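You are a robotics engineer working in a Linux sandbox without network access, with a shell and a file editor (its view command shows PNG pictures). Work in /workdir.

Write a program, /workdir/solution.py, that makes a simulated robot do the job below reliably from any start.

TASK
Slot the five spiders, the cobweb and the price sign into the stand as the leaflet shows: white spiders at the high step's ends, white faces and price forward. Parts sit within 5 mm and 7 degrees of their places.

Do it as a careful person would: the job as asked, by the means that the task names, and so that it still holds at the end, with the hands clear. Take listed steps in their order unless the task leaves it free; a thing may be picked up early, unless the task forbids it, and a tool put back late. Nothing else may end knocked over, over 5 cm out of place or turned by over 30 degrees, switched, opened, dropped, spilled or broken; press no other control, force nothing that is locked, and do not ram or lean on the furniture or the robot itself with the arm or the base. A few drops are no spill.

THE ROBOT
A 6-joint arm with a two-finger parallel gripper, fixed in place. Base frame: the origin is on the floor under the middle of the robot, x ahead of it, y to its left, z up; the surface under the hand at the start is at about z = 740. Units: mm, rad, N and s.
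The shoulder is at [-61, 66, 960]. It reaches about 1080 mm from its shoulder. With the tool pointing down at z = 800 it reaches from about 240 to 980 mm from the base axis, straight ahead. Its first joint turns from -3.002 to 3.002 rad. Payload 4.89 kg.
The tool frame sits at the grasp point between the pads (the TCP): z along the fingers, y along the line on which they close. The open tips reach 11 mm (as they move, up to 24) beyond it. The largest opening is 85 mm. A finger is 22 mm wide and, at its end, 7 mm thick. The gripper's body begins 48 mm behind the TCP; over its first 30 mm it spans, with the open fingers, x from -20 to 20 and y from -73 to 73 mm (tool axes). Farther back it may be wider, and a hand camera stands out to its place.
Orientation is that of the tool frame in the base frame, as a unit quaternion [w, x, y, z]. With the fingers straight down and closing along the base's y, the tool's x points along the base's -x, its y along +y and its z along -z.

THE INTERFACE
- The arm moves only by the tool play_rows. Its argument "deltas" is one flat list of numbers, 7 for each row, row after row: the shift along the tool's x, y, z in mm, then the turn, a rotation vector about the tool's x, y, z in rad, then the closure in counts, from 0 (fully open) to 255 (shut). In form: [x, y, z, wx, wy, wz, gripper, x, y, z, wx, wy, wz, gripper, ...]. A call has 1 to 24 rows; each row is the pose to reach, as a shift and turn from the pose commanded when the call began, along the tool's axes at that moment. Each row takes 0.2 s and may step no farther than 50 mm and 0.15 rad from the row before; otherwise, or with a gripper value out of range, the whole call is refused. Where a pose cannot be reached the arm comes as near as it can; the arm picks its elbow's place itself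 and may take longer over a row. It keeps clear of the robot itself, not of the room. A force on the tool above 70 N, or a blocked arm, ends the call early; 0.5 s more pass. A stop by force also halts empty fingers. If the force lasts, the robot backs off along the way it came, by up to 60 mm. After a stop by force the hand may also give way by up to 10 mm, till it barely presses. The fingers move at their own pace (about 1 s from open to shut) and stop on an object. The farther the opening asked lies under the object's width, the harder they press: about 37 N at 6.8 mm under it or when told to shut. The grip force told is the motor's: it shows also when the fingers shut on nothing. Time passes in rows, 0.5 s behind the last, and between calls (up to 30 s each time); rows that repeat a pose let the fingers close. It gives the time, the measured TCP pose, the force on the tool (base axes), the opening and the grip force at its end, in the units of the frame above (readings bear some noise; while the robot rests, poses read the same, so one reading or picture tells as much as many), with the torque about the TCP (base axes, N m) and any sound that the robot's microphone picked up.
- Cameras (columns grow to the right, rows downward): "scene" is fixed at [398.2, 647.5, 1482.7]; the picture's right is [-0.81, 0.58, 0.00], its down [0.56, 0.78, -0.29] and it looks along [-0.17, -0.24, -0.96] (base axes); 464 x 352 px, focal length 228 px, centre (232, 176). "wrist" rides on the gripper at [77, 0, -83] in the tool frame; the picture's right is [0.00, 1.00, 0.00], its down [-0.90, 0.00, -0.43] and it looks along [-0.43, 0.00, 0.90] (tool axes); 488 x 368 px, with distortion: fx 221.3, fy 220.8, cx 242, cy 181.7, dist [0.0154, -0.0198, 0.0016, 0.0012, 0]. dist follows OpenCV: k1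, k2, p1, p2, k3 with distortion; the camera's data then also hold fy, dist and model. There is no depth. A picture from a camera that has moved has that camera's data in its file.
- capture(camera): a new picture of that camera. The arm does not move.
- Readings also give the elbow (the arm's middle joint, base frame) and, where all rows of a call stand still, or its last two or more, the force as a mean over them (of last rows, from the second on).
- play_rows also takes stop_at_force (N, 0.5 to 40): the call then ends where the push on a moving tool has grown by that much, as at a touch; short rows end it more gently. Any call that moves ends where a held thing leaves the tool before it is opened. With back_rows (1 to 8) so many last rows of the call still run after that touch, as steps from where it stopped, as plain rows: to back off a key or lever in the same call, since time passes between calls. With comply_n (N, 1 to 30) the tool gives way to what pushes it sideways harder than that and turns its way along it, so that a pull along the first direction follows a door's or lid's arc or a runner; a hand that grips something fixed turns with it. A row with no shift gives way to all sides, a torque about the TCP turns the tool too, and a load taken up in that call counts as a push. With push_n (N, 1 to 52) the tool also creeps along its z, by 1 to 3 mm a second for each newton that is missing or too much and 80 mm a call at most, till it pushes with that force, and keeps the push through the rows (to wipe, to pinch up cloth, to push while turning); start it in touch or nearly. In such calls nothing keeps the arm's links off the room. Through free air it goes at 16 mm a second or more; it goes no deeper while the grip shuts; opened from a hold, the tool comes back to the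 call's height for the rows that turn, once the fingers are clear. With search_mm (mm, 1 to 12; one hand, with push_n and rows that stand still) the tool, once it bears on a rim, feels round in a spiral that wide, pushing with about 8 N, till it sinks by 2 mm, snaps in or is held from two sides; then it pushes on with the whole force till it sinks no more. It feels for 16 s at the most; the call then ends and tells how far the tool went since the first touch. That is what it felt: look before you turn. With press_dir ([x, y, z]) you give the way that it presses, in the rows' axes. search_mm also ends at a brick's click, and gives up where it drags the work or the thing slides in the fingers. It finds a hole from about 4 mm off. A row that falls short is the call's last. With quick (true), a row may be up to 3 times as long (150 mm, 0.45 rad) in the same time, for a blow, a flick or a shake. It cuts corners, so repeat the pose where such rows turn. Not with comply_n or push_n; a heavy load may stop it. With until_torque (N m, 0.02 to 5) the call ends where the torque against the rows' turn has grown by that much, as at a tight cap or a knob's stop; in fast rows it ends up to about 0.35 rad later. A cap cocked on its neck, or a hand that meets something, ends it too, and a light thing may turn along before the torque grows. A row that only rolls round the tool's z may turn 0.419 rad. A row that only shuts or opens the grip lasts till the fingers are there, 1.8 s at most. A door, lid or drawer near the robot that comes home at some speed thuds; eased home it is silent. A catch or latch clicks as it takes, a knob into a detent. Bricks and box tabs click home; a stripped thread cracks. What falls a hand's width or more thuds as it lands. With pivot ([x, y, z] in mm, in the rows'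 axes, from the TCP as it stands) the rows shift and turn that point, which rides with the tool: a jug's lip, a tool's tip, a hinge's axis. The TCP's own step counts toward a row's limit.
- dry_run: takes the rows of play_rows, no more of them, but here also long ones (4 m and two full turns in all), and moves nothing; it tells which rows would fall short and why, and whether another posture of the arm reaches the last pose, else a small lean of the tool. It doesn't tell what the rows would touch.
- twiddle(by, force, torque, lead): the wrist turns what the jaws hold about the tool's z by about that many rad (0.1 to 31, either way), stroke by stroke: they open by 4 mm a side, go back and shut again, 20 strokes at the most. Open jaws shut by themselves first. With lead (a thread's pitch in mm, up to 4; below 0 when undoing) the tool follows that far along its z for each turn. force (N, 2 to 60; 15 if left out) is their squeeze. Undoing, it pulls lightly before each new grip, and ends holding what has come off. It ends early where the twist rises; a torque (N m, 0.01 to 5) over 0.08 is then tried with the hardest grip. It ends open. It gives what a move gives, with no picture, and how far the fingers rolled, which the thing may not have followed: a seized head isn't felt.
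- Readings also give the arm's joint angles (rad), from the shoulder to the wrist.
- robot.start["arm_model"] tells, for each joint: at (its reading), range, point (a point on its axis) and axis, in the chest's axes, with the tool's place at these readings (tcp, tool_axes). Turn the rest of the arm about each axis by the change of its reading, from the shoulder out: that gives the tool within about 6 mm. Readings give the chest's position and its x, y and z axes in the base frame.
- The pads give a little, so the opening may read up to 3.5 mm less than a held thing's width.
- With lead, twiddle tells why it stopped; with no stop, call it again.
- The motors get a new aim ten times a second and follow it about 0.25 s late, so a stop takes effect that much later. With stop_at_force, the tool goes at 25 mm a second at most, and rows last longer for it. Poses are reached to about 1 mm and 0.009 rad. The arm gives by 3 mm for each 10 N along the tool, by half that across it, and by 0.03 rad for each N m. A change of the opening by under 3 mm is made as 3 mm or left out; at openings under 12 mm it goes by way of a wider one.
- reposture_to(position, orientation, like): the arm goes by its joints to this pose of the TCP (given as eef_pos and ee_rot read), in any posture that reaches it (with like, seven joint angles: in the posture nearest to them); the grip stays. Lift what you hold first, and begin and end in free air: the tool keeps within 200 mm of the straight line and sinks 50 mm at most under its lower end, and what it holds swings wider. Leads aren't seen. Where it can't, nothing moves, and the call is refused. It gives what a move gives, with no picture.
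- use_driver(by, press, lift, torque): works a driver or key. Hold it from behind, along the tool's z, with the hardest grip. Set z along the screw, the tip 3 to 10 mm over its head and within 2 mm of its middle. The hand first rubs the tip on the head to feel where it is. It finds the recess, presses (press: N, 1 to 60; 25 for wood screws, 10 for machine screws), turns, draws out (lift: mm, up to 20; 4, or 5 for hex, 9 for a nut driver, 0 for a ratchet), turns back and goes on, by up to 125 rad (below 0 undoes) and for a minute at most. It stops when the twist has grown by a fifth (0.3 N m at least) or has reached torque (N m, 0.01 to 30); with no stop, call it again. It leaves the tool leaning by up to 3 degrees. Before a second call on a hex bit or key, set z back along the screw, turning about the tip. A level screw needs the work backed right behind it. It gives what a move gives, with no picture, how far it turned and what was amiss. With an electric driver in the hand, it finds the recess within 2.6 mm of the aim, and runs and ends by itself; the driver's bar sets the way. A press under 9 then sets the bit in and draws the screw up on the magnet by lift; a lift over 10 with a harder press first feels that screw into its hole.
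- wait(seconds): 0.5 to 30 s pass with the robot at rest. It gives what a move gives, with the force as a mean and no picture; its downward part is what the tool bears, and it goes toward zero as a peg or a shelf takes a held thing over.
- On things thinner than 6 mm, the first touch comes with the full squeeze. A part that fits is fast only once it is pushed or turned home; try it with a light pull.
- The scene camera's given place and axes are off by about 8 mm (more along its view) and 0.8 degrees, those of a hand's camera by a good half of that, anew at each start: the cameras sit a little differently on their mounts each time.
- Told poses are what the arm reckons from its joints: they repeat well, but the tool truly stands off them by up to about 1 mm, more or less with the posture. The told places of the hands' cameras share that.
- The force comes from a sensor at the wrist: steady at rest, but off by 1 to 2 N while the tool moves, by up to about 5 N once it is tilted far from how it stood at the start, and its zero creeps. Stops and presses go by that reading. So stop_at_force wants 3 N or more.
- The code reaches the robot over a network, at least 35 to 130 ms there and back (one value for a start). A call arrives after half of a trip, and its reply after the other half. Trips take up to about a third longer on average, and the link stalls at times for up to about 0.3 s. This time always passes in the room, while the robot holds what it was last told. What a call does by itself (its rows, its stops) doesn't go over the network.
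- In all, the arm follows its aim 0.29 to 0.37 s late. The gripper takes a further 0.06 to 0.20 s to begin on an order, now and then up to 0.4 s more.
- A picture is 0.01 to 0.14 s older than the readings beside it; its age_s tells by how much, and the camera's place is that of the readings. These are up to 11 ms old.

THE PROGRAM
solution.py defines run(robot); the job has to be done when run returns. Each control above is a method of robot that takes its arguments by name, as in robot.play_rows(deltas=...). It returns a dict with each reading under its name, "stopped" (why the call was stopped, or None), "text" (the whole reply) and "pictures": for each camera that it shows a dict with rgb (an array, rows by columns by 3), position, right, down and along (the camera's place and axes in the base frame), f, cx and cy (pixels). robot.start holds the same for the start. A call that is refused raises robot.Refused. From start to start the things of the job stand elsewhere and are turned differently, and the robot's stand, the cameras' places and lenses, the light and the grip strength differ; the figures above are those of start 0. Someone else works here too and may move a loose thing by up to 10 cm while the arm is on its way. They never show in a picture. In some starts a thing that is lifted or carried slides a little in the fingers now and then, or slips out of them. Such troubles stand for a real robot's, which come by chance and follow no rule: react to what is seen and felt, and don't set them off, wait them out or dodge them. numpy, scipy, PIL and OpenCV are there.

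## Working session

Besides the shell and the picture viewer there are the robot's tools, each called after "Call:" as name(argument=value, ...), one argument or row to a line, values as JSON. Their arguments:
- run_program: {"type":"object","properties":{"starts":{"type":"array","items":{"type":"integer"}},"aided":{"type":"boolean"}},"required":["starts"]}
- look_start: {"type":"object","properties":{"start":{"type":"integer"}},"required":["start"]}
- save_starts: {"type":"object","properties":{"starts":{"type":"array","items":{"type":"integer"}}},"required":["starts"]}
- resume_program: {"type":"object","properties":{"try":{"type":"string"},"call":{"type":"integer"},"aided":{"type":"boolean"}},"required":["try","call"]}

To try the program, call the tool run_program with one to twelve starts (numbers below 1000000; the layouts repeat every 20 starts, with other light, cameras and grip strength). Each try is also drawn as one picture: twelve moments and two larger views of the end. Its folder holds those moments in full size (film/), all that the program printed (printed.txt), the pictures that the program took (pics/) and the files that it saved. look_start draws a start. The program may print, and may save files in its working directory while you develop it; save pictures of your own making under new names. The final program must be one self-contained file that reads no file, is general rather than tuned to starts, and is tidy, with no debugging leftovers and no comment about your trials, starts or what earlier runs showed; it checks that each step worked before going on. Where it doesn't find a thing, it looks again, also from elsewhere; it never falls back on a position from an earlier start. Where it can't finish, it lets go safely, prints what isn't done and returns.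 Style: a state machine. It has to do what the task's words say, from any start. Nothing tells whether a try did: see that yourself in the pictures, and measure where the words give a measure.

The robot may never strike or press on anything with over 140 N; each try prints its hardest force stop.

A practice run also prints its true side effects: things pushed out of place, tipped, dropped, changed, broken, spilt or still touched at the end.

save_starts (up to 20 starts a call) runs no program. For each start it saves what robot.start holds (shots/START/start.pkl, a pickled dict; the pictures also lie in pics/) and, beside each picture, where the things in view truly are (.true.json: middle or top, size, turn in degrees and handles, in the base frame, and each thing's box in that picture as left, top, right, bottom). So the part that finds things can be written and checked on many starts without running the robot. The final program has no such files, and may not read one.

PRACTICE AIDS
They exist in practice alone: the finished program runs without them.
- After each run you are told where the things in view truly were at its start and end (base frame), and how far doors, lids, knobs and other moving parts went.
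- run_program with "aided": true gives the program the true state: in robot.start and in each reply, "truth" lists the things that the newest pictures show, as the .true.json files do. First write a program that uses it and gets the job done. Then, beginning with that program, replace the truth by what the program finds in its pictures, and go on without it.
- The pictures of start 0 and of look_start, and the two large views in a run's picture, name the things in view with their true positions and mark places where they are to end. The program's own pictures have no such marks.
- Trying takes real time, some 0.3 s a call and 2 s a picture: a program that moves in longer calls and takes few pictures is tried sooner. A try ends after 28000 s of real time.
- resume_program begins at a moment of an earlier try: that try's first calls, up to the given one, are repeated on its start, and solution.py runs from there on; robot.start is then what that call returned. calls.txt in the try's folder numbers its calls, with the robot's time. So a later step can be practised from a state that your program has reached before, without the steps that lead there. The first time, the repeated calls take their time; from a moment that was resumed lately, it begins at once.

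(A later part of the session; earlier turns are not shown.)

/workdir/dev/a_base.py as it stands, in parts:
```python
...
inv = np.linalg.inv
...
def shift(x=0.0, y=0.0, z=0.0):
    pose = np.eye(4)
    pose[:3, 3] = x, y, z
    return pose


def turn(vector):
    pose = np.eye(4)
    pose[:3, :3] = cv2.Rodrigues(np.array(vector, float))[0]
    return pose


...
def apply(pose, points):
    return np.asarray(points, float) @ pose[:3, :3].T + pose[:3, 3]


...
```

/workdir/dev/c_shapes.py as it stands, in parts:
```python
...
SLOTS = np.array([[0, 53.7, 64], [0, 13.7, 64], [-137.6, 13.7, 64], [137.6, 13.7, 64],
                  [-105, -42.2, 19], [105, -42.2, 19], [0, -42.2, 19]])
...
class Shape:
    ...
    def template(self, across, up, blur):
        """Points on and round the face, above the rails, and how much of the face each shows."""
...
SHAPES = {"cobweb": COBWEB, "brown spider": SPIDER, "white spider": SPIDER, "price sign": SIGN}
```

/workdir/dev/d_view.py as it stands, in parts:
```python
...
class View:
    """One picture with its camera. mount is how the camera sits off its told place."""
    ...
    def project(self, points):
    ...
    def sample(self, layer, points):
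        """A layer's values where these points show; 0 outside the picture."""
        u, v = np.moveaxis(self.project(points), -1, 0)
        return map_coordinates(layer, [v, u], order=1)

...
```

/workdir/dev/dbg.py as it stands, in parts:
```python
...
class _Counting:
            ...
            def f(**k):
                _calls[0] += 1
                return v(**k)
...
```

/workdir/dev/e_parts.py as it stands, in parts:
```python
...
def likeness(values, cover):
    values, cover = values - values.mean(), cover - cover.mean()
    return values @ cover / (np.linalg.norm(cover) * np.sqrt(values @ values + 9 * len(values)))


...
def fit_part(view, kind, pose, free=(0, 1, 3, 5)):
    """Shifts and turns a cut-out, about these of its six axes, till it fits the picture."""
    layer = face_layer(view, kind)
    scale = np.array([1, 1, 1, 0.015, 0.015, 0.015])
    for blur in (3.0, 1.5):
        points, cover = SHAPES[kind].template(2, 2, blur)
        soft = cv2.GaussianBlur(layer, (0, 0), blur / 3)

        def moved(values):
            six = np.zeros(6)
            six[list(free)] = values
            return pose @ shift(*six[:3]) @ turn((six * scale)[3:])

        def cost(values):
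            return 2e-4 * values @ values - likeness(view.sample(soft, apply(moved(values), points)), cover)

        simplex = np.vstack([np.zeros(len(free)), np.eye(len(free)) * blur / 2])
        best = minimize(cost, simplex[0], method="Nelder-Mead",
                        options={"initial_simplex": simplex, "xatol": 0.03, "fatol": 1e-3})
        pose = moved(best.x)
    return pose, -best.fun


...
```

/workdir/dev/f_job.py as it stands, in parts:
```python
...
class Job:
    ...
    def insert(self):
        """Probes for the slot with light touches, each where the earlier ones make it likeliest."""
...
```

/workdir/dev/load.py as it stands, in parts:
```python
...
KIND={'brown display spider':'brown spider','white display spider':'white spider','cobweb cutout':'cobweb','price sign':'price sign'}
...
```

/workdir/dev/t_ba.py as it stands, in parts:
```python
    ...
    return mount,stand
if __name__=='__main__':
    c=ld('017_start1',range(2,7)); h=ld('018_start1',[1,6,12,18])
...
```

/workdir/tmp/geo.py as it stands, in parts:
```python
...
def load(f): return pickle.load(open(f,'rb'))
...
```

```bash
cd /workdir; cat runs/023_start11/log.txt | sed 's/  */ /g' | cut -c1-250
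```

```text
> exp 1 t 226.1 call 121
215 open 12.8 T [ 1.5 -3.7 -0.1] -0.3 94 h 99.0 swung T [-22. -4.6 1.9] -3.3 94 h 143.0 open 12.8 T [-22.5 4. 1.9] 3.7 86 h 143.0 swung T [-22.7 2.6 1.9] 3.7 88 h 144.0
215 open 12.8 T [-22.7 2.6 1.9] 1.7 87 h 144.0 swung T [-22.7 -3.8 1.9] -2.3 93 h 144.0 open 12.8 T [-23.4 -4.5 1.9] -3.3 95 h 143.0 swung T [-0. 1.5 -0.1] -7.3 87 h 99.0
215 open 12.8 T [ 0.3 4.3 -0.1] -0.3 86 h 99.0 swung T [-1.6 6.6 -1.1] 4.7 85 h 98.0 open 12.8 T [-0.6 -4.2 -1.1] -0.3 94 h 99.0 swung T [-0.5 -2.7 -0.1] -4.3 94 h 99.0
238 open 6.1 T [-0.3 -1.3 -0.1] -0.3 91 h 99.0 swung T [-0.2 0.1 -0.1] -1.3 89 h 99.0 open 4.8 T [-0.3 -1.3 -0.1] -1.3 91 h 99.0 swung T [ 0.6 0.7 -0.1] -1.3 89 h 99.0
238 open 6.1 T [ 0.5 -0.7 -0.1] -0.3 92 h 99.0 swung T [ 0.6 0.7 -0.1] -0.3 90 h 99.0 open 6.1 T [-0.2 0.1 -0.1] -1.3 90 h 99.0 swung T [ 0.6 0.7 -0.1] -3.3 90 h 99.0
238 open 6.1 T [ 0.6 0.7 -0.1] -0.3 88 h 99.0 swung T [ 0.5 -0.7 -0.1] -0.3 90 h 99.0 open 6.4 T [ 0.9 -2.9 -0.1] -2.3 93 h 99.0 swung T [ 1.2 -0.1 -0.1] -3.3 90 h 99.0
190 open 22.1 T [ 1.2 6.3 -1.1] -0.3 83 h 98.0 swung T [-6.9 16.5 -4.1] 25.7 66 h 91.0 open 22.1 T [ 3.4 0.4 -0.1] -0.3 90 h 99.0 swung T [ 3.4 0.4 -0.1] -0.3 90 h 99.0
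190 open 22.1 T [ 3.3 5.4 -1.1] 0.7 83 h 98.0 swung T [-6.1 17.1 -5.1] 25.7 64 h 90.0 open 22.1 T [ 5.6 0.8 -0.1] -0.3 90 h 99.0 swung T [ 5.6 0.8 -0.1] -0.3 90 h 99.0
 !! clock: 338.4 | eef_pos: [472.5, 483.6, 816.4] | ee_rot: [0.195, 0.819, -0.282, 0.461] | wrist_force: [0.1, -0.5, -1.2] | mean force: [-0.11, -0.98, -1.35] | torque: [-0.01, -0.12, 0.16] | finger_gap: 22.1 | gripper_force: 0.0 | joint angles: [0.9
TROUBLE the arm fell short
```

```bash
cd /workdir/dev; cat > t_score.py <<'E'
exec(open('load.py').read())
import re
trace=lambda *a:None
def cases():
    out=[]
    for r in sorted(glob.glob('../runs/0[12][9012]_start*/log.txt')):
        if not re.search('/0(19|2[012])',r): continue
        last=None
        for l in open(r):
            m=re.match(r'  \[(v\d+)\]',l)
            if m: last=m.group(1)
            if l.startswith('  sight') or l.startswith('  seated'):
                d=pickle.load(open(r.replace('log.txt',last+'.pkl'),'rb'))
                if l.startswith('  sight'): pose=d['part']; tag='sight'
                else: pose=d['stand']@shift(*SLOTS[d['slot']]-Z*9.8); tag='seated'
                c=[t for t in d['truth'] if KIND.get(t['name'])==d['kind']]
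                if not c: continue
                t=min(c,key=lambda t:np.linalg.norm(t['centre']-apply(pose,Z*SHAPES[d['kind']].height/2)))
                out.append((tag,d['kind'],d['pic'],d['mount'],pose,np.array(t['centre']),r.split('/')[2]+'/'+last))
    return out
if __name__=='__main__':
    C=cases(); pickle.dump(C,open('cases.pkl','wb'))
    import collections; print(collections.Counter((c[0],c[1]) for c in C))
E
python t_score.py
cat > t_score2.py <<'E'
exec(open('load.py').read())
C=pickle.load(open('cases.pkl','rb'))
def edges(shape,spacing=2.0):
    soft=cv2.GaussianBlur(np.float32(shape.mask),(0,0),3)
    cs,_=cv2.findContours(shape.mask,cv2.RETR_LIST,cv2.CHAIN_APPROX_NONE)
    P=[];T=[]
    for c in cs:
        c=c[:,0].astype(float); i=np.arange(0,len(c),int(spacing*4)); t=c[(i+4)%len(c)]-c[i-4]
        P.append(c[i]/4+[shape.LEFT,shape.BOTTOM]); T.append(t/np.linalg.norm(t,axis=1)[:,None])
    P=np.vstack(P);T=np.vstack(T); k=P[:,1]>11
    return np.insert(P[k],1,-1.5,1),np.insert(T[k],1,0,1)
ED={k:edges(s) for k,s in SHAPES.items()}
def tensor(view):
    g=cv2.GaussianBlur(np.log(view.rgb+12),(0,0),0.8)
    gx,gy=cv2.Scharr(g,-1,1,0)/32,cv2.Scharr(g,-1,0,1)/32
    a,b,c=(gx*gx).sum(2),(gy*gy).sum(2),(gx*gy).sum(2)
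    n=a+b+0.003
    return (a-b)/n,2*c/n
def escore(view,tn,kind,pose):
    P,T=ED[kind]; u=view.project(apply(pose,P)); d=view.project(apply(pose,P+T))-u
    w=np.linalg.norm(d,axis=1); d/=w[:,None]
    c,s=d[:,1]**2-d[:,0]**2,-2*d[:,0]*d[:,1]
    A,B=(map_coordinates(x,[u[:,1],u[:,0]],order=1) for x in tn)
    al=A*c+B*s; m=np.hypot(A,B)
    return np.average(np.maximum(al,0)**2/np.maximum(m,1e-3),weights=w)
def fit(f,pose,free,sizes=(1.5,)):
    scale=np.array([1,1,1,.015,.015,.015])
    def moved(v):
        s=np.zeros(6); s[list(free)]=v; return pose@shift(*s[:3])@turn((s*scale)[3:])
    for size in sizes:
        sx=np.vstack([np.zeros(len(free)),np.eye(len(free))*size])
        b=minimize(lambda v:2e-4*v@v-f(moved(v)),sx[0],method='Nelder-Mead',options=dict(initial_simplex=sx,xatol=.03,fatol=1e-3)); pose=moved(b.x)
    return pose,-b.fun
def adaptive(view,kind,pose):
    points,cover=SHAPES[kind].template(2,2,1.5)
    face=apply(pose,points[cover>0.85*cover.max()])
    Ls=[view.red/0.12,view.blue/0.15,np.log(view.light)/0.7]
    d=sum((l-np.median(view.sample(l,face)))**2 for l in Ls)
    return 100/(1+d)
def nscore(view,layer,kind,pose):
    points,cover=SHAPES[kind].template(2,2,1.5)
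    return likeness(view.sample(layer,apply(pose,points)),cover)
if __name__=='__main__':
  R={}
  for tag,kind,pic,mount,pose,tc,name in C[::2]:
    v=View(pic,mount); tn=tensor(v); free=(0,1,3,5) if tag=='sight' else (0,2,3,4)
    row=[]
    for meth in 'oea':
        def go(p):
            if meth=='o': return fit_part(v,kind,p,free)
            if meth=='e': return fit(lambda q:escore(v,tn,kind,q),p,free,(2,1))
            lay=adaptive(v,kind,p); return fit(lambda q:nscore(v,lay,kind,q),p,free,(2,1))
        p,s=go(pose); e=apply(inv(p@shift(z=SHAPES[kind].height/2+.5)),tc)
        dec=max(s2 for p2,s2 in (go(pose@shift(*o)) for o in ((30,0,0),(-45,0,0),(0,-25,0),(10,25,0))) if np.linalg.norm((p2-p)[:3,3])>8 or 1)
        R.setdefault((tag,kind,meth),[]).append([s,dec,*e])
  for k in sorted(R):
    a=np.array(R[k]); print(k,len(a),'score min/med',a[:,0].min().round(2),np.median(a[:,0]).round(2),'decoy med/max',np.median(a[:,1]).round(2),a[:,1].max().round(2),'err mean',a[:,2:].mean(0).round(1),'max',abs(a[:,2:]).max(0).round(1))
E
time python t_score2.py
```

```text
Counter({('sight', 'brown spider'): 32, ('sight', 'white spider'): 32, ('seated', 'brown spider'): 27, ('sight', 'cobweb'): 16, ('seated', 'white spider'): 15, ('seated', 'cobweb'): 14, ('sight', 'price sign'): 7, ('seated', 'price sign'): 7})
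('seated', 'brown spider', 'a') 16 score min/med 0.22 0.82 decoy med/max 0.27 0.41 err mean [-0.2  0.4 -2.5] max [8.  1.4 3.5]
('seated', 'brown spider', 'e') 16 score min/med 0.75 0.83 decoy med/max 0.86 0.97 err mean [ 0.2 -0.1  0.7] max [1.6 1.3 2.7]
('seated', 'brown spider', 'o') 16 score min/med 0.21 0.85 decoy med/max 0.24 0.28 err mean [ 0.  -0.1 -0.6] max [3.1 2.9 4.8]
('seated', 'cobweb', 'a') 10 score min/med 0.46 0.68 decoy med/max 0.25 0.33 err mean [ 0.   0.7 -0.8] max [1.9 1.6 1.7]
('seated', 'cobweb', 'e') 10 score min/med 0.38 0.63 decoy med/max 0.47 0.57 err mean [ 0.5  0.1 -0. ] max [1.8 1.4 2.6]
('seated', 'cobweb', 'o') 10 score min/med 0.24 0.47 decoy med/max 0.19 0.58 err mean [-0.2  0.7 -4.1] max [ 3.2  6.3 21.8]
('seated', 'price sign', 'a') 4 score min/med 0.8 0.83 decoy med/max 0.56 0.59 err mean [-0.2  0.2 -4.7] max [2.3 0.5 6.6]
('seated', 'price sign', 'e') 4 score min/med 0.85 0.87 decoy med/max 0.98 0.98 err mean [-0.2 -0.3  1.6] max [1.1 0.7 3.2]
('seated', 'price sign', 'o') 4 score min/med 0.9 0.91 decoy med/max 0.9 0.91 err mean [ 0.  0. -3.] max [0.8 0.3 3.6]
('seated', 'white spider', 'a') 10 score min/med 0.77 0.89 decoy med/max 0.3 0.43 err mean [ 0.3  0.5 -1.5] max [1.6 1.8 2.1]
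('seated', 'white spider', 'e') 10 score min/med 0.73 0.83 decoy med/max 0.77 0.85 err mean [0.3 0.2 0.5] max [1.3 1.7 1.7]
('seated', 'white spider', 'o') 10 score min/med 0.2 0.58 decoy med/max 0.27 0.31 err mean [0.6 0.4 0.9] max [2.7 1.4 4.8]
('sight', 'brown spider', 'a') 12 score min/med 0.91 0.93 decoy med/max 0.28 0.4 err mean [ 0.  -0.4  0.4] max [1.6 1.2 1. ]
('sight', 'brown spider', 'e') 12 score min/med 0.77 0.8 decoy med/max 0.61 0.78 err mean [-0.1  0.1  0.4] max [1.4 0.9 1. ]
('sight', 'brown spider', 'o') 12 score min/med 0.92 0.94 decoy med/max 0.63 0.96 err mean [-0.   0.   0.4] max [1.4 0.7 1. ]
('sight', 'cobweb', 'a') 6 score min/med 0.79 0.83 decoy med/max 0.17 0.18 err mean [-0.2  0.4 -0.1] max [1.  1.2 0.7]
('sight', 'cobweb', 'e') 6 score min/med 0.65 0.67 decoy med/max 0.54 0.66 err mean [ 0.  -0.2 -0.1] max [0.6 0.7 0.7]
('sight', 'cobweb', 'o') 6 score min/med 0.45 0.55 decoy med/max 0.2 0.27 err mean [ 0.2 -1.3 -0.1] max [0.8 1.9 0.6]
('sight', 'price sign', 'a') 3 score min/med 0.78 0.8 decoy med/max 0.62 0.63 err mean [-0.8 -0.9  0.2] max [0.9 1.7 0.5]
('sight', 'price sign', 'e') 3 score min/med 0.9 0.91 decoy med/max 0.62 0.64 err mean [-0.6 -0.7  0.2] max [1.  1.6 0.5]
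('sight', 'price sign', 'o') 3 score min/med 0.87 0.88 decoy med/max 0.58 0.6 err mean [-0.6 -0.3  0.2] max [0.7 1.3 0.5]
('sight', 'white spider', 'a') 14 score min/med 0.26 0.87 decoy med/max 0.32 0.35 err mean [-1.1  4.3 -5.5] max [ 6.7 27.3 39.7]
('sight', 'white spider', 'e') 14 score min/med 0.2 0.82 decoy med/max 0.38 0.59 err mean [-0.6  5.  -5.5] max [ 3.8 34.7 39.9]
('sight', 'white spider', 'o') 14 score min/med 0.28 0.53 decoy med/max 0.28 0.38 err mean [-1.2  4.6 -5.4] max [ 6.  28.7 39.3]
real	2m52.779s
user	2m52.737s
sys	0m0.216s
```

```bash
cd /workdir/dev; ls; wc -l *.py; cat mk.sh res.sh lg.sh st.sh; cat a_base.py b_arm.py
```

```text
a_base.py
b_arm.py
c_shapes.py
cal.pkl
cases.pkl
d_view.py
dbg.py
e_collect.py
e_parts.py
e_reach.py
e_swing.py
e_t.py
f_job.py
lay.pkl
lg.sh
load.py
mk.sh
res.sh
st.sh
t_ba.py
t_cal.py
t_cal2.py
t_lay.py
t_res.py
t_scan.py
t_score.py
t_score2.py
t_shape.py
t_sim.py
   61 a_base.py
  157 b_arm.py
   78 c_shapes.py
  197 d_view.py
   69 dbg.py
   38 e_collect.py
  129 e_parts.py
   15 e_reach.py
   18 e_swing.py
   26 e_t.py
  448 f_job.py
   18 load.py
   26 t_ba.py
   16 t_cal.py
   25 t_cal2.py
   19 t_lay.py
   20 t_res.py
   14 t_scan.py
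   23 t_score.py
   57 t_score2.py
   10 t_shape.py
   32 t_sim.py
 1496 total
cd /workdir/dev
cat a_base.py b_arm.py c_shapes.py d_view.py e_parts.py f_job.py dbg.py $1 > ../solution.py
python -c "import ast;ast.parse(open('../solution.py').read())"
# usage: res.sh run_folder call
cd /workdir/dev
python -c "
import base64,sys
print('_RESUME = (%d, %r)' % (int('$2'), base64.b64encode(open('../runs/$1/s%03d.pkl' % int('$2'),'rb').read()).decode()))" > /tmp/res.py
sh mk.sh /tmp/res.py
# compact log
cd /workdir/runs; for d in "$@"; do echo "=== $d"; grep -v '^  \[v' $d/log.txt | grep -v '^  parts' | grep -v '^> \(feel\|insert\|release\|check\|grasp\|regrip \|sight\|carry\)' | grep -v '^> choose\|^> survey\|^> find\|^> cal\|hold \|released' | sed 's/np.int64//g; s/  */ /g; s/tilt 90 h [0-9.]*//' | cut -c1-${W:-260}; done
cd /workdir; for d in runs/$1_start*; do echo == $d; grep -h 'DROP\|FELL\|SKIP\|TROUBLE\|regrip_beside\|no route\|!!' $d/log.txt | uniq | cut -c1-${W:-200}; echo -n 'early: '; grep 'feel early' $d/log.txt | awk '{printf "%.0f ", $3}'; echo picks $(grep -c '> carry' $d/log.txt) pecks $(grep -c peck $d/log.txt) placed $(grep -c released $d/log.txt); done
"""Slots five spiders, a cobweb and a price sign into a stepped stand, in the leaflet's order.

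Lengths are in mm, angles in rad, poses are 4x4 matrices in the base frame. The stand and the
cut-outs share one convention: x to the right seen from the front, y to the back, z up.
"""
from functools import lru_cache
from itertools import product

import cv2
import numpy as np
from scipy.ndimage import grey_closing, map_coordinates, uniform_filter, uniform_filter1d
from scipy.optimize import least_squares, minimize
from scipy.spatial.transform import Rotation
from scipy.stats import siegelslopes

# ---------------------------------------------------------------- geometry

X, Y, Z = np.eye(3)
inv = np.linalg.inv
rad = np.radians


def shift(x=0.0, y=0.0, z=0.0):
    pose = np.eye(4)
    pose[:3, 3] = x, y, z
    return pose


def turn(vector):
    pose = np.eye(4)
    pose[:3, :3] = cv2.Rodrigues(np.array(vector, float))[0]
    return pose


def upright(x, y, z, yaw):
    return shift(x, y, z) @ turn(Z * yaw)


def apply(pose, points):
    return np.asarray(points, float) @ pose[:3, :3].T + pose[:3, 3]


def yaw_of(pose):
    return np.arctan2(-pose[0, 1], pose[1, 1])


def wrap(angle):
    return (angle + np.pi) % (2 * np.pi) - np.pi


def attitude(yaw, tilt=0.0, lean=0.0):
    """The tool pointing down, then tilted in the plane of its pads and leant across it."""
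    return turn(Z * yaw) @ turn(X * lean) @ turn(Y * (np.pi - tilt))


def angles_of(pose):
    yaw, lean = yaw_of(pose), np.arcsin(pose[2, 1])
    along = attitude(yaw, 0, lean)[:3, :3].T @ pose[:3, 2]
    return np.array([yaw, np.arctan2(-along[0], along[2]), lean])


# ---------------------------------------------------------------- the arm

TABLE = 740.0
TIPS = 24.0                         # shut finger tips beyond the TCP
ARM_AXIS = np.array([60.0, 0.0])    # the first joint
SHOULDER_HEIGHT, ARM_LENGTH = 960.0, 805.0
WRIST_BACK, WRIST_ASIDE, WRIST_AHEAD = 242.0, 134.0, 100.0
CAMERA = shift(77, 0, -83) @ turn(Y * -0.4446) @ turn(Z * np.pi / 2)
OPEN, AJAR, LOOSE, SHUT = 0, 180, 215, 255
HAND = np.array([                   # boxes round the hand in the tool frame: middle, half size
    [0, 0, 5, 11, 20, 19], [0, 0, -30, 20, 55, 18], [0, 0, -65, 20, 70, 20],
    [0, 0, -100, 40, 45, 50], [70, 0, -85, 38, 18, 25], [0, 0, -225, 55, 55, 80]], float)


class Trouble(Exception):
    """A step could not be done. The text says why."""


class Dropped(Trouble):
    """The fingers lost what they held."""


def polar(position):
    x, y = position[:2] - ARM_AXIS
    return np.hypot(x, y), np.arctan2(y, x)


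def heading(pose):
    """The first joint's angle at a tool pose."""
    radius, bearing = polar(apply(pose, -Z * WRIST_BACK))
    return bearing - np.arcsin(min(1.0, WRIST_ASIDE / radius))


def wrist_roll(pose):
    """The last joint's angle at a tool pose. It cannot pass through half a turn."""
    across = turn(Z * heading(pose))[:3, 1]
    return np.arctan2(across @ pose[:3, 0], across @ pose[:3, 1])


def within_reach(pose):
    """The pose, drawn toward the base as far as the stretched arm needs it."""
    wrist = apply(pose, -Z * WRIST_BACK)
    radius, bearing = polar(wrist)
    most = np.hypot(np.sqrt(ARM_LENGTH ** 2 - (wrist[2] - SHOULDER_HEIGHT) ** 2) + WRIST_AHEAD, WRIST_ASIDE)
    return shift(*turn(Z * bearing)[:3, 0] * min(0, most - radius)) @ pose


def line(start, goal, step, bow=0.0, hump=0.0):
    """Poses from start to goal, turning the way round that the wrist allows.

    The way is straight, or bowed away from the base and humped upward by so much.
    """
    first, last = (np.r_[pose[:3, 3], angles_of(pose)] for pose in (start, goal))
    for values, pose in ((first, start), (last, goal)):
        values[3] = heading(pose) + wrap(values[3] - heading(pose))
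    change = last - first
    length = np.linalg.norm(change[:3]) + 3 * (abs(bow) + hump)
    count = int(max(length / step, np.abs(change[3:]).sum() / 0.12)) + 1
    detour = apply(turn(Z * polar(first + change / 2)[1]), [bow, 0, hump])
    poses = []
    for share in np.arange(1, count + 1) / count:
        values = first + change * share
        poses.append(shift(*values[:3] + detour * np.sin(np.pi * share)) @ attitude(*values[3:]))
    return poses


def clearance(pose, boxes, points):
    """How near boxes that ride with the tool come to any of the points."""
    beyond = np.abs(apply(inv(pose), points)[:, None] - boxes[:, :3]) - boxes[:, 3:]
    return np.linalg.norm(np.maximum(beyond, 0), axis=2).min()


def looking(eye, target, yaw):
    """The tool pose that puts the hand camera at eye, facing target."""
    along = (target - eye) / np.linalg.norm(target - eye)
    right = turn(Z * yaw)[:3, 1]
    right = right - along * (right @ along)
    right /= np.linalg.norm(right)
    camera = shift(*eye)
    camera[:3, :3] = np.column_stack([right, np.cross(along, right), along])
    return camera @ inv(CAMERA)


class Arm:
    def __init__(self, robot):
        self.robot = robot
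        self.reading = robot.start
        self.jaws = OPEN

    @property
    def pose(self):
        w, x, y, z = self.reading["ee_rot"]
        return shift(*self.reading["eef_pos"]) @ turn(Rotation.from_quat([x, y, z, w]).as_rotvec())

    @property
    def force(self):
        return np.array(self.reading["wrist_force"])

    @property
    def holding(self):
        return self.jaws == SHUT and 1.2 < self.reading["finger_gap"] < 5.0

    def rows(self, poses):
        back, rows, before = inv(self.pose), [], np.zeros(3)
        for pose in poses:
            step = back @ pose
            vector = Rotation.from_matrix(step[:3, :3]).as_rotvec()
            if np.linalg.norm(vector - before) > np.pi:     # past half a turn: go on the same way round
                vector *= 1 - 2 * np.pi / np.linalg.norm(vector)
            rows += [*step[:3, 3], *vector, self.jaws]
            before = vector
        return [float(value) for value in rows]

    def can_follow(self, path):
        sparse = [path[i] for i in np.unique(np.linspace(0, len(path) - 1, 24).astype(int))]
        try:
            reply = self.robot.dry_run(deltas=self.rows(sparse))
            if reply.get("would fall short"): trace('  dry', reply['text'].replace('\n', ' | ')[17:120], sparse[-1][:3, 3].round())  #D
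            return not reply.get("would fall short")
        except self.robot.Refused:
            trace('  dry refused')  #D
            return False

    def follow(self, path, stop_at=None):
        """Goes through these poses. Tells whether a touch of stop_at newtons ended it early."""
        options = {"stop_at_force": stop_at} if stop_at else {}
        held = self.holding and self.jaws == SHUT
        for part in np.array_split(path, -(-len(path) // 24)):
            try:
                self.reading = self.robot.play_rows(deltas=self.rows(part), **options)
            except self.robot.Refused as refusal:
                raise Trouble(f"a move was refused: {refusal}")
            stopped = self.reading["stopped"]
            if held and not self.holding:
                raise Dropped("it slipped out of the fingers")
            if stopped and stop_at and "as was asked" in stopped:
                return True
            if stopped or "out of reach" in self.reading["text"]:
                trace('  !!', self.reading['text'].replace('\n', ' | '))  #D
                raise Trouble(stopped or "the arm fell short")
        return False

    def move(self, goal, step=40.0, stop_at=None):
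        return self.follow(line(self.pose, goal, step), stop_at)

    def rise(self, height, step=40.0):
        self.move(shift(z=height) @ self.pose, step)

    def set_jaws(self, jaws):
        self.jaws = jaws
        self.follow([self.pose])

    def picture(self):
        self.follow([self.pose])
        return self.robot.capture(camera="wrist")["pictures"]["wrist"]
```

```bash
cd /workdir/dev; cat c_shapes.py d_view.py
```

```text
# ---------------------------------------------------------------- the things

STEPS = ((-70.0, -10.0, 19.0), (-10.0, 70.0, 64.0))     # front edge, back edge, height
HALF_LENGTH = 205.0
SLOTS = np.array([[0, 53.7, 64], [0, 13.7, 64], [-137.6, 13.7, 64], [137.6, 13.7, 64],
                  [-105, -42.2, 19], [105, -42.2, 19], [0, -42.2, 19]])
MARKS = SLOTS + [[-0.3, -0.1, 0], [0, 0, 0], [0.5, 0.1, 0], [0.4, 0.1, 0],      # where the slots look darkest
                 [-0.3, 0, 0], [0, 0.1, 0], [-0.1, -0.1, 0]]
SLOT_LENGTHS = np.array([37.0] * 6 + [24.5])
SLOT_DEPTH = 9.8
RAIL_FLOOR = 13.0       # how high above the table a cut-out stands on its board


class Shape:
    """A flat cut-out, drawn from the right half of its outline and of its holes."""

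    GRAIN = 4           # cells per mm
    LEFT, BOTTOM = -80, -10

    def __init__(self, half_outline, holes):
        half = np.reshape(half_outline, (-1, 2)).astype(float)
        self.outline = np.vstack([half, half[::-1] * [-1, 1]])
        self.height = half[:, 1].max()
        self.mask = np.zeros((190 * self.GRAIN, 160 * self.GRAIN + 1), np.uint8)
        self.fill(self.outline, 1)
        for hole in holes:
            for side in (1, -1):
                self.fill(np.reshape(hole, (-1, 2)) * [side, 1], 0)

    def fill(self, polygon, value):
        corners = np.round((polygon - [self.LEFT, self.BOTTOM]) * self.GRAIN).astype(np.int32)
        cv2.fillPoly(self.mask, [corners], value)

    @lru_cache(maxsize=None)
    def template(self, across, up, blur):
        """Points on and round the face, above the rails, and how much of the face each shows."""
        cover = cv2.GaussianBlur(np.float32(self.mask), (0, 0), blur * self.GRAIN / 2,
                                 sigmaY=blur * self.GRAIN)
        away = cv2.distanceTransform(1 - self.mask, cv2.DIST_L2, 3) / self.GRAIN
        x, z = np.meshgrid(np.arange(-(75 // across) * across, 76, across), np.arange(12, 175, up))
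        cells = np.int32((z - self.BOTTOM) * self.GRAIN), np.int32((x - self.LEFT) * self.GRAIN)
        near = away[cells] < 8
        return np.stack([x, 0 * x - 1.5, z], -1)[near], cover[cells][near]

    @lru_cache(maxsize=None)
    def rim(self, spacing):
        """Evenly spaced points along the outline."""
        loop = np.vstack([self.outline, self.outline[:1]])
        way = np.r_[0, np.cumsum(np.linalg.norm(np.diff(loop, axis=0), axis=1))]
        stops = np.arange(0, way[-1], spacing)
        return np.column_stack([np.interp(stops, way, loop[:, 0]), 0 * stops, np.interp(stops, way, loop[:, 1])])


def web_holes():
    """The cobweb's openings: four rings of them between eight spokes."""
    holes = []
    for angle in np.arange(-2, 3) * np.pi / 4:
        out, side = np.array([np.cos(angle), np.sin(angle)]), np.array([-np.sin(angle), np.cos(angle)])
        for inner, outer in ((4, 15), (18, 31), (34, 47), (50, 63.5)):
            holes.append([[0, 98.5] + out * r + side * sign * (r * np.tan(np.pi / 8) - 1.6)
                          for r, sign in ((inner, 1), (outer, 1), (outer, -1), (inner, -1))])
    return holes


SPIDER = Shape(
    [17.7, 0, 17.7, 9.5, 22, 9.5, 30, 26, 33, 29, 37, 30.7, 42, 31, 48, 29.5, 53, 26, 57, 21.5,
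     60, 20.3, 62.5, 22, 63, 25, 61, 29, 55, 35, 48, 38.5, 42, 39.5, 33, 38, 33, 46, 38, 49,
     45, 50, 52, 48.5, 57, 44.5, 60, 42, 63, 43, 64, 46, 62, 50.5, 56, 56, 47, 58.5, 39, 58,
     31, 55, 30, 63, 38, 68.5, 45, 70, 51, 68.5, 56, 65, 59, 64.3, 61.5, 66.5, 61.5, 70, 57, 75,
     51, 78, 45, 78.7, 36, 76.5, 26, 69.3, 20, 75.5, 23, 82, 28, 87, 34, 89, 39, 87.7, 42, 87.7,
     45, 90, 45, 93, 41, 96.5, 34, 98, 27, 96, 20, 90, 15, 83, 12.5, 78.5, 6, 79.5, 0, 80],
    [[2, 55, 5, 63, 13, 66, 20, 63, 24, 55, 21, 48, 15, 44, 13.5, 50, 9, 52.5, 4, 49],
     [0, 21.5, 9, 23, 16, 28, 19.5, 36.5, 0, 34]])
COBWEB = Shape([17.7, 0, 17.7, 9.8, 20, 10, 12, 19, 27.5, 32, 66.5, 71, 66.5, 126, 27.5, 165], web_holes())
SIGN = Shape([11.5, 0, 11.5, 9, 23, 9, 27.2, 10.8, 29, 15, 29, 51, 27.2, 55.2, 23, 57], [])
SHAPES = {"cobweb": COBWEB, "brown spider": SPIDER, "white spider": SPIDER, "price sign": SIGN}


# ---------------------------------------------------------------- pictures


def ramp(value, low, high):
    return np.clip((value - low) / (high - low), 0, 1).astype(np.float32)


class View:
    """One picture with its camera. mount is how the camera sits off its told place."""

    def __init__(self, picture, mount=np.eye(4)):
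        axes = np.column_stack([picture[key] for key in ("right", "down", "along")])
        self.told = shift(*picture["position"]) @ turn(Rotation.from_matrix(axes).as_rotvec())
        self.mount = mount
        self.focal = np.array([picture["f"], picture.get("fy", picture["f"])])
        self.centre = np.array([picture["cx"], picture["cy"]])
        self.dist = np.array(picture.get("dist", np.zeros(5)), float)
        rgb = picture["rgb"].astype(np.float32) + 8
        chroma = np.log(rgb / rgb[..., 1:2])
        grey = (np.abs(chroma).max(2) < 0.2) & (rgb[..., 1] > 60) & (rgb.max(2) < 255)
        self.rgb = rgb / np.exp(np.median(chroma[grey], 0)) if grey.any() else rgb
        soft = cv2.GaussianBlur(self.rgb, (0, 0), 0.7)
        self.light = soft[..., 1]
        self.red, self.blue = np.log(soft[..., 0] / self.light), np.log(soft[..., 2] / self.light)
        self.purple = ramp(np.minimum(2 * self.red, self.blue), 0.15, 0.35)
        self.marks = self.slot_marks()

    @property
    def pose(self):
        return self.told @ self.mount

    def project(self, points):
        local = apply(inv(self.pose), points)
        flat = np.clip(local[..., :2] / np.maximum(local[..., 2:], 1.0), -2, 2)
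        x, y = flat[..., 0], flat[..., 1]
        r = x * x + y * y
        k1, k2, p1, p2, k3 = self.dist
        gain = 1 + r * (k1 + r * (k2 + r * k3))
        bent = np.stack([x * gain + 2 * p1 * x * y + p2 * (r + 2 * x * x),
                         y * gain + 2 * p2 * x * y + p1 * (r + 2 * y * y)], -1)
        return bent * self.focal + self.centre

    def rays(self, pixels):
        flat = ((np.reshape(pixels, (-1, 1, 2)) - self.centre) / self.focal).astype(float)
        flat = cv2.undistortPoints(flat, np.eye(3), self.dist).reshape(-1, 2)
        return np.column_stack([flat, np.ones(len(flat))]) @ self.pose[:3, :3].T

    def on_level(self, pixels, height):
        eye, rays = self.pose[:3, 3], self.rays(pixels)
        return eye + rays * ((height - eye[2]) / rays[:, 2:])

    def sample(self, layer, points):
        """A layer's values where these points show; 0 outside the picture."""
        u, v = np.moveaxis(self.project(points), -1, 0)
        return map_coordinates(layer, [v, u], order=1)

    def slot_marks(self):
        """Pixels and darkness of each dark mark that lies within purple."""
        blue = self.rgb[..., 2]
        dark = 1 - blue / cv2.morphologyEx(blue, cv2.MORPH_CLOSE, np.ones((13, 13)))
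        count, labels, stats, _ = cv2.connectedComponentsWithStats(np.uint8(dark > 0.3))
        marks = []
        for label in range(1, count):
            left, top, width, height, area = stats[label]
            box = np.s_[top - 4:top + height + 4, left - 4:left + width + 4]
            if not 10 <= area <= 900 or labels[box].shape != (height + 8, width + 8):
                continue
            mark = np.uint8(labels[box] == label)
            near, far = (cv2.dilate(mark, np.ones((size, size))) > 0 for size in (3, 7))
            if self.purple[box][far & ~near].mean() > 0.93:
                v, u = np.nonzero(near)
                marks.append((np.column_stack([u + left - 4, v + top - 4]),
                              np.maximum(dark[box][near] - 0.08, 0)))
        return marks

    def measure_mark(self, mark, height):
        """Middle, direction and length of a mark on a level."""
        pixels, darkness = mark
        points = self.on_level(pixels, height)
        weights = darkness * apply(inv(self.pose), points)[:, 2] ** 3
        middle = np.average(points, 0, weights)
        spread, axes = np.linalg.eigh(np.cov(points[:, :2].T, aweights=weights, ddof=0))
        length = np.sqrt(12 * (spread[1] - spread[0]) + 9)
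        return middle, np.arctan2(axes[1, 1], axes[0, 1]), length


# ---------------------------------------------------------------- finding the stand


def step_points(inset, spacing):
    """Points on the steps' tops."""
    return np.array([[x, y, z] for front, back, z in STEPS
                     for x in np.linspace(inset - HALF_LENGTH, HALF_LENGTH - inset, spacing)
                     for y in np.linspace(front + inset, back - inset, 5)])


def stand_agreement(view, stand):
    """Purple on the steps' tops counts for a pose, anything grey there against it."""
    grey = ramp(view.light, 60, 90) * ramp(np.abs(view.blue), 0.25, 0.15)
    return view.sample(view.purple - 2 * grey, apply(stand, step_points(4, 30))).mean()


def match_slots(view, stand, reach):
    """Slot number and pixel of each slot that shows within reach of where it should."""
    places, matches = apply(stand, MARKS), []
    for mark in view.marks:
        slot = np.linalg.norm(view.project(places) - mark[0].mean(0), axis=1).argmin()
        middle, direction, length = view.measure_mark(mark, places[slot, 2])
        if (np.linalg.norm(middle - places[slot]) < reach and abs(length - SLOT_LENGTHS[slot]) < 3
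                and abs(np.sin(direction - yaw_of(stand))) < 0.15):
            matches.append((slot, view.project(middle)))
    return matches


def guess_stand(view, table):
    """Tries each mark as each slot, and gives the pose that explains the picture best."""
    best, best_score = None, 0.25
    for mark in view.marks:
        for slot, length in zip(SLOTS, SLOT_LENGTHS):
            middle, direction, seen = view.measure_mark(mark, table + slot[2])
            for yaw in (direction, direction + np.pi) if abs(seen - length) < 4 else ():
                stand = upright(*middle, yaw) @ shift(*-slot)
                score = stand_agreement(view, stand)
                if score > 0.2:
                    score += 0.1 * (len(match_slots(view, stand, 10)) - 1)
                if score > best_score:
                    best, best_score = stand, score
    return best


def edge_turn(view, stand):
    """How far the steps' long outer edges are turned against a pose; None if too little shows."""
    xs, ys = np.meshgrid(np.arange(-190, 191, 5.0), np.arange(-8, 8.1, 0.5), indexing="ij")
    slopes = []
    for edge, outward, height in ((STEPS[0][0], -1, STEPS[0][2]), (STEPS[1][1], 1, STEPS[1][2])):
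        points = apply(stand, np.stack([xs, edge + outward * ys, 0 * xs + height], -1))
        purple, light = view.sample(view.purple, points), view.sample(view.light, points)
        good = (purple[:, :4].min(1) > 0.9) & (purple[:, -4:].max(1) < 0.1) & (light[:, -1] > 0)
        if good.sum() > 20:
            slopes.append(siegelslopes(outward * purple[good].sum(1) / 2, xs[good, 0])[0])
    return np.mean(slopes) if slopes else None


def fit_stand(view, stand, slot):
    """Corrects a pose by the slots that show, to fit best at this one. None if none shows."""
    matches = match_slots(view, stand, 6)
    if not matches:
        return None
    slots = MARKS[[number for number, _ in matches]]
    seen = np.array([view.on_level(pixel, stand[2, 3] + SLOTS[number, 2])[0] for number, pixel in matches])
    if np.ptp(slots[:, 0]) > 90:
        twist = np.polyfit(slots[:, 0], (apply(inv(stand), seen) - slots)[:, 1], 1)[0]
    else:
        twist = edge_turn(view, stand) or 0.0
    stand = stand @ turn(Z * twist)
    weights = 1 / (40 + np.linalg.norm(slots - SLOTS[slot], axis=1))
    return shift(*np.average(seen - apply(stand, slots), 0, weights)) @ stand


def spot_stand(view):
    """Roughly where the largest purple patch of a picture lies; None if there is none."""
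    count, labels, stats, _ = cv2.connectedComponentsWithStats(
        cv2.morphologyEx(np.uint8(view.purple > 0.5), cv2.MORPH_CLOSE, np.ones((7, 7))))
    if count < 2:
        return None
    v, u = np.nonzero(labels == 1 + stats[1:, 4].argmax())
    points = view.on_level(np.column_stack([u, v]), TABLE + 45)
    middle, size, _ = cv2.minAreaRect(np.float32(points[:, :2]))
    return np.r_[middle, TABLE] if 150 < max(size) < 550 else None


def calibrate(views, stand):
    """Fits the camera's mount and the stand's pose to slots seen from many sides.

    Gives both, or None if the pictures do not agree.
    """
    values = np.r_[np.zeros(6), stand[:3, 3], yaw_of(stand)]

    def unpack(values):
        for view in views:
            view.mount = shift(*values[:3]) @ turn(values[3:6])
        return views[0].mount, upright(*values[6:])

    def errors(values):
        places = apply(unpack(values)[1], MARKS)
        misses = [view.project(places[slot]) - pixel for view, slot, pixel in seen]
        return np.r_[np.ravel(misses), values[:3] / 30, values[3:6] * 10, (values[8] - TABLE) / 30]

    for reach in (20, 5, 2):
        stand = unpack(values)[1]
        seen = [(view, *match) for view in views for match in match_slots(view, stand, reach)]
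        values = least_squares(errors, values, loss="soft_l1", f_scale=0.3, x_scale="jac").x
    trace('cal', len(views), len(seen), np.std(errors(values)).round(2), values.tolist())  #D
    agreed = len({id(view) for view, _, _ in seen}) == len(views) > 3 and len(seen) > 2.4 * len(views)
    return unpack(values) if agreed else None
```

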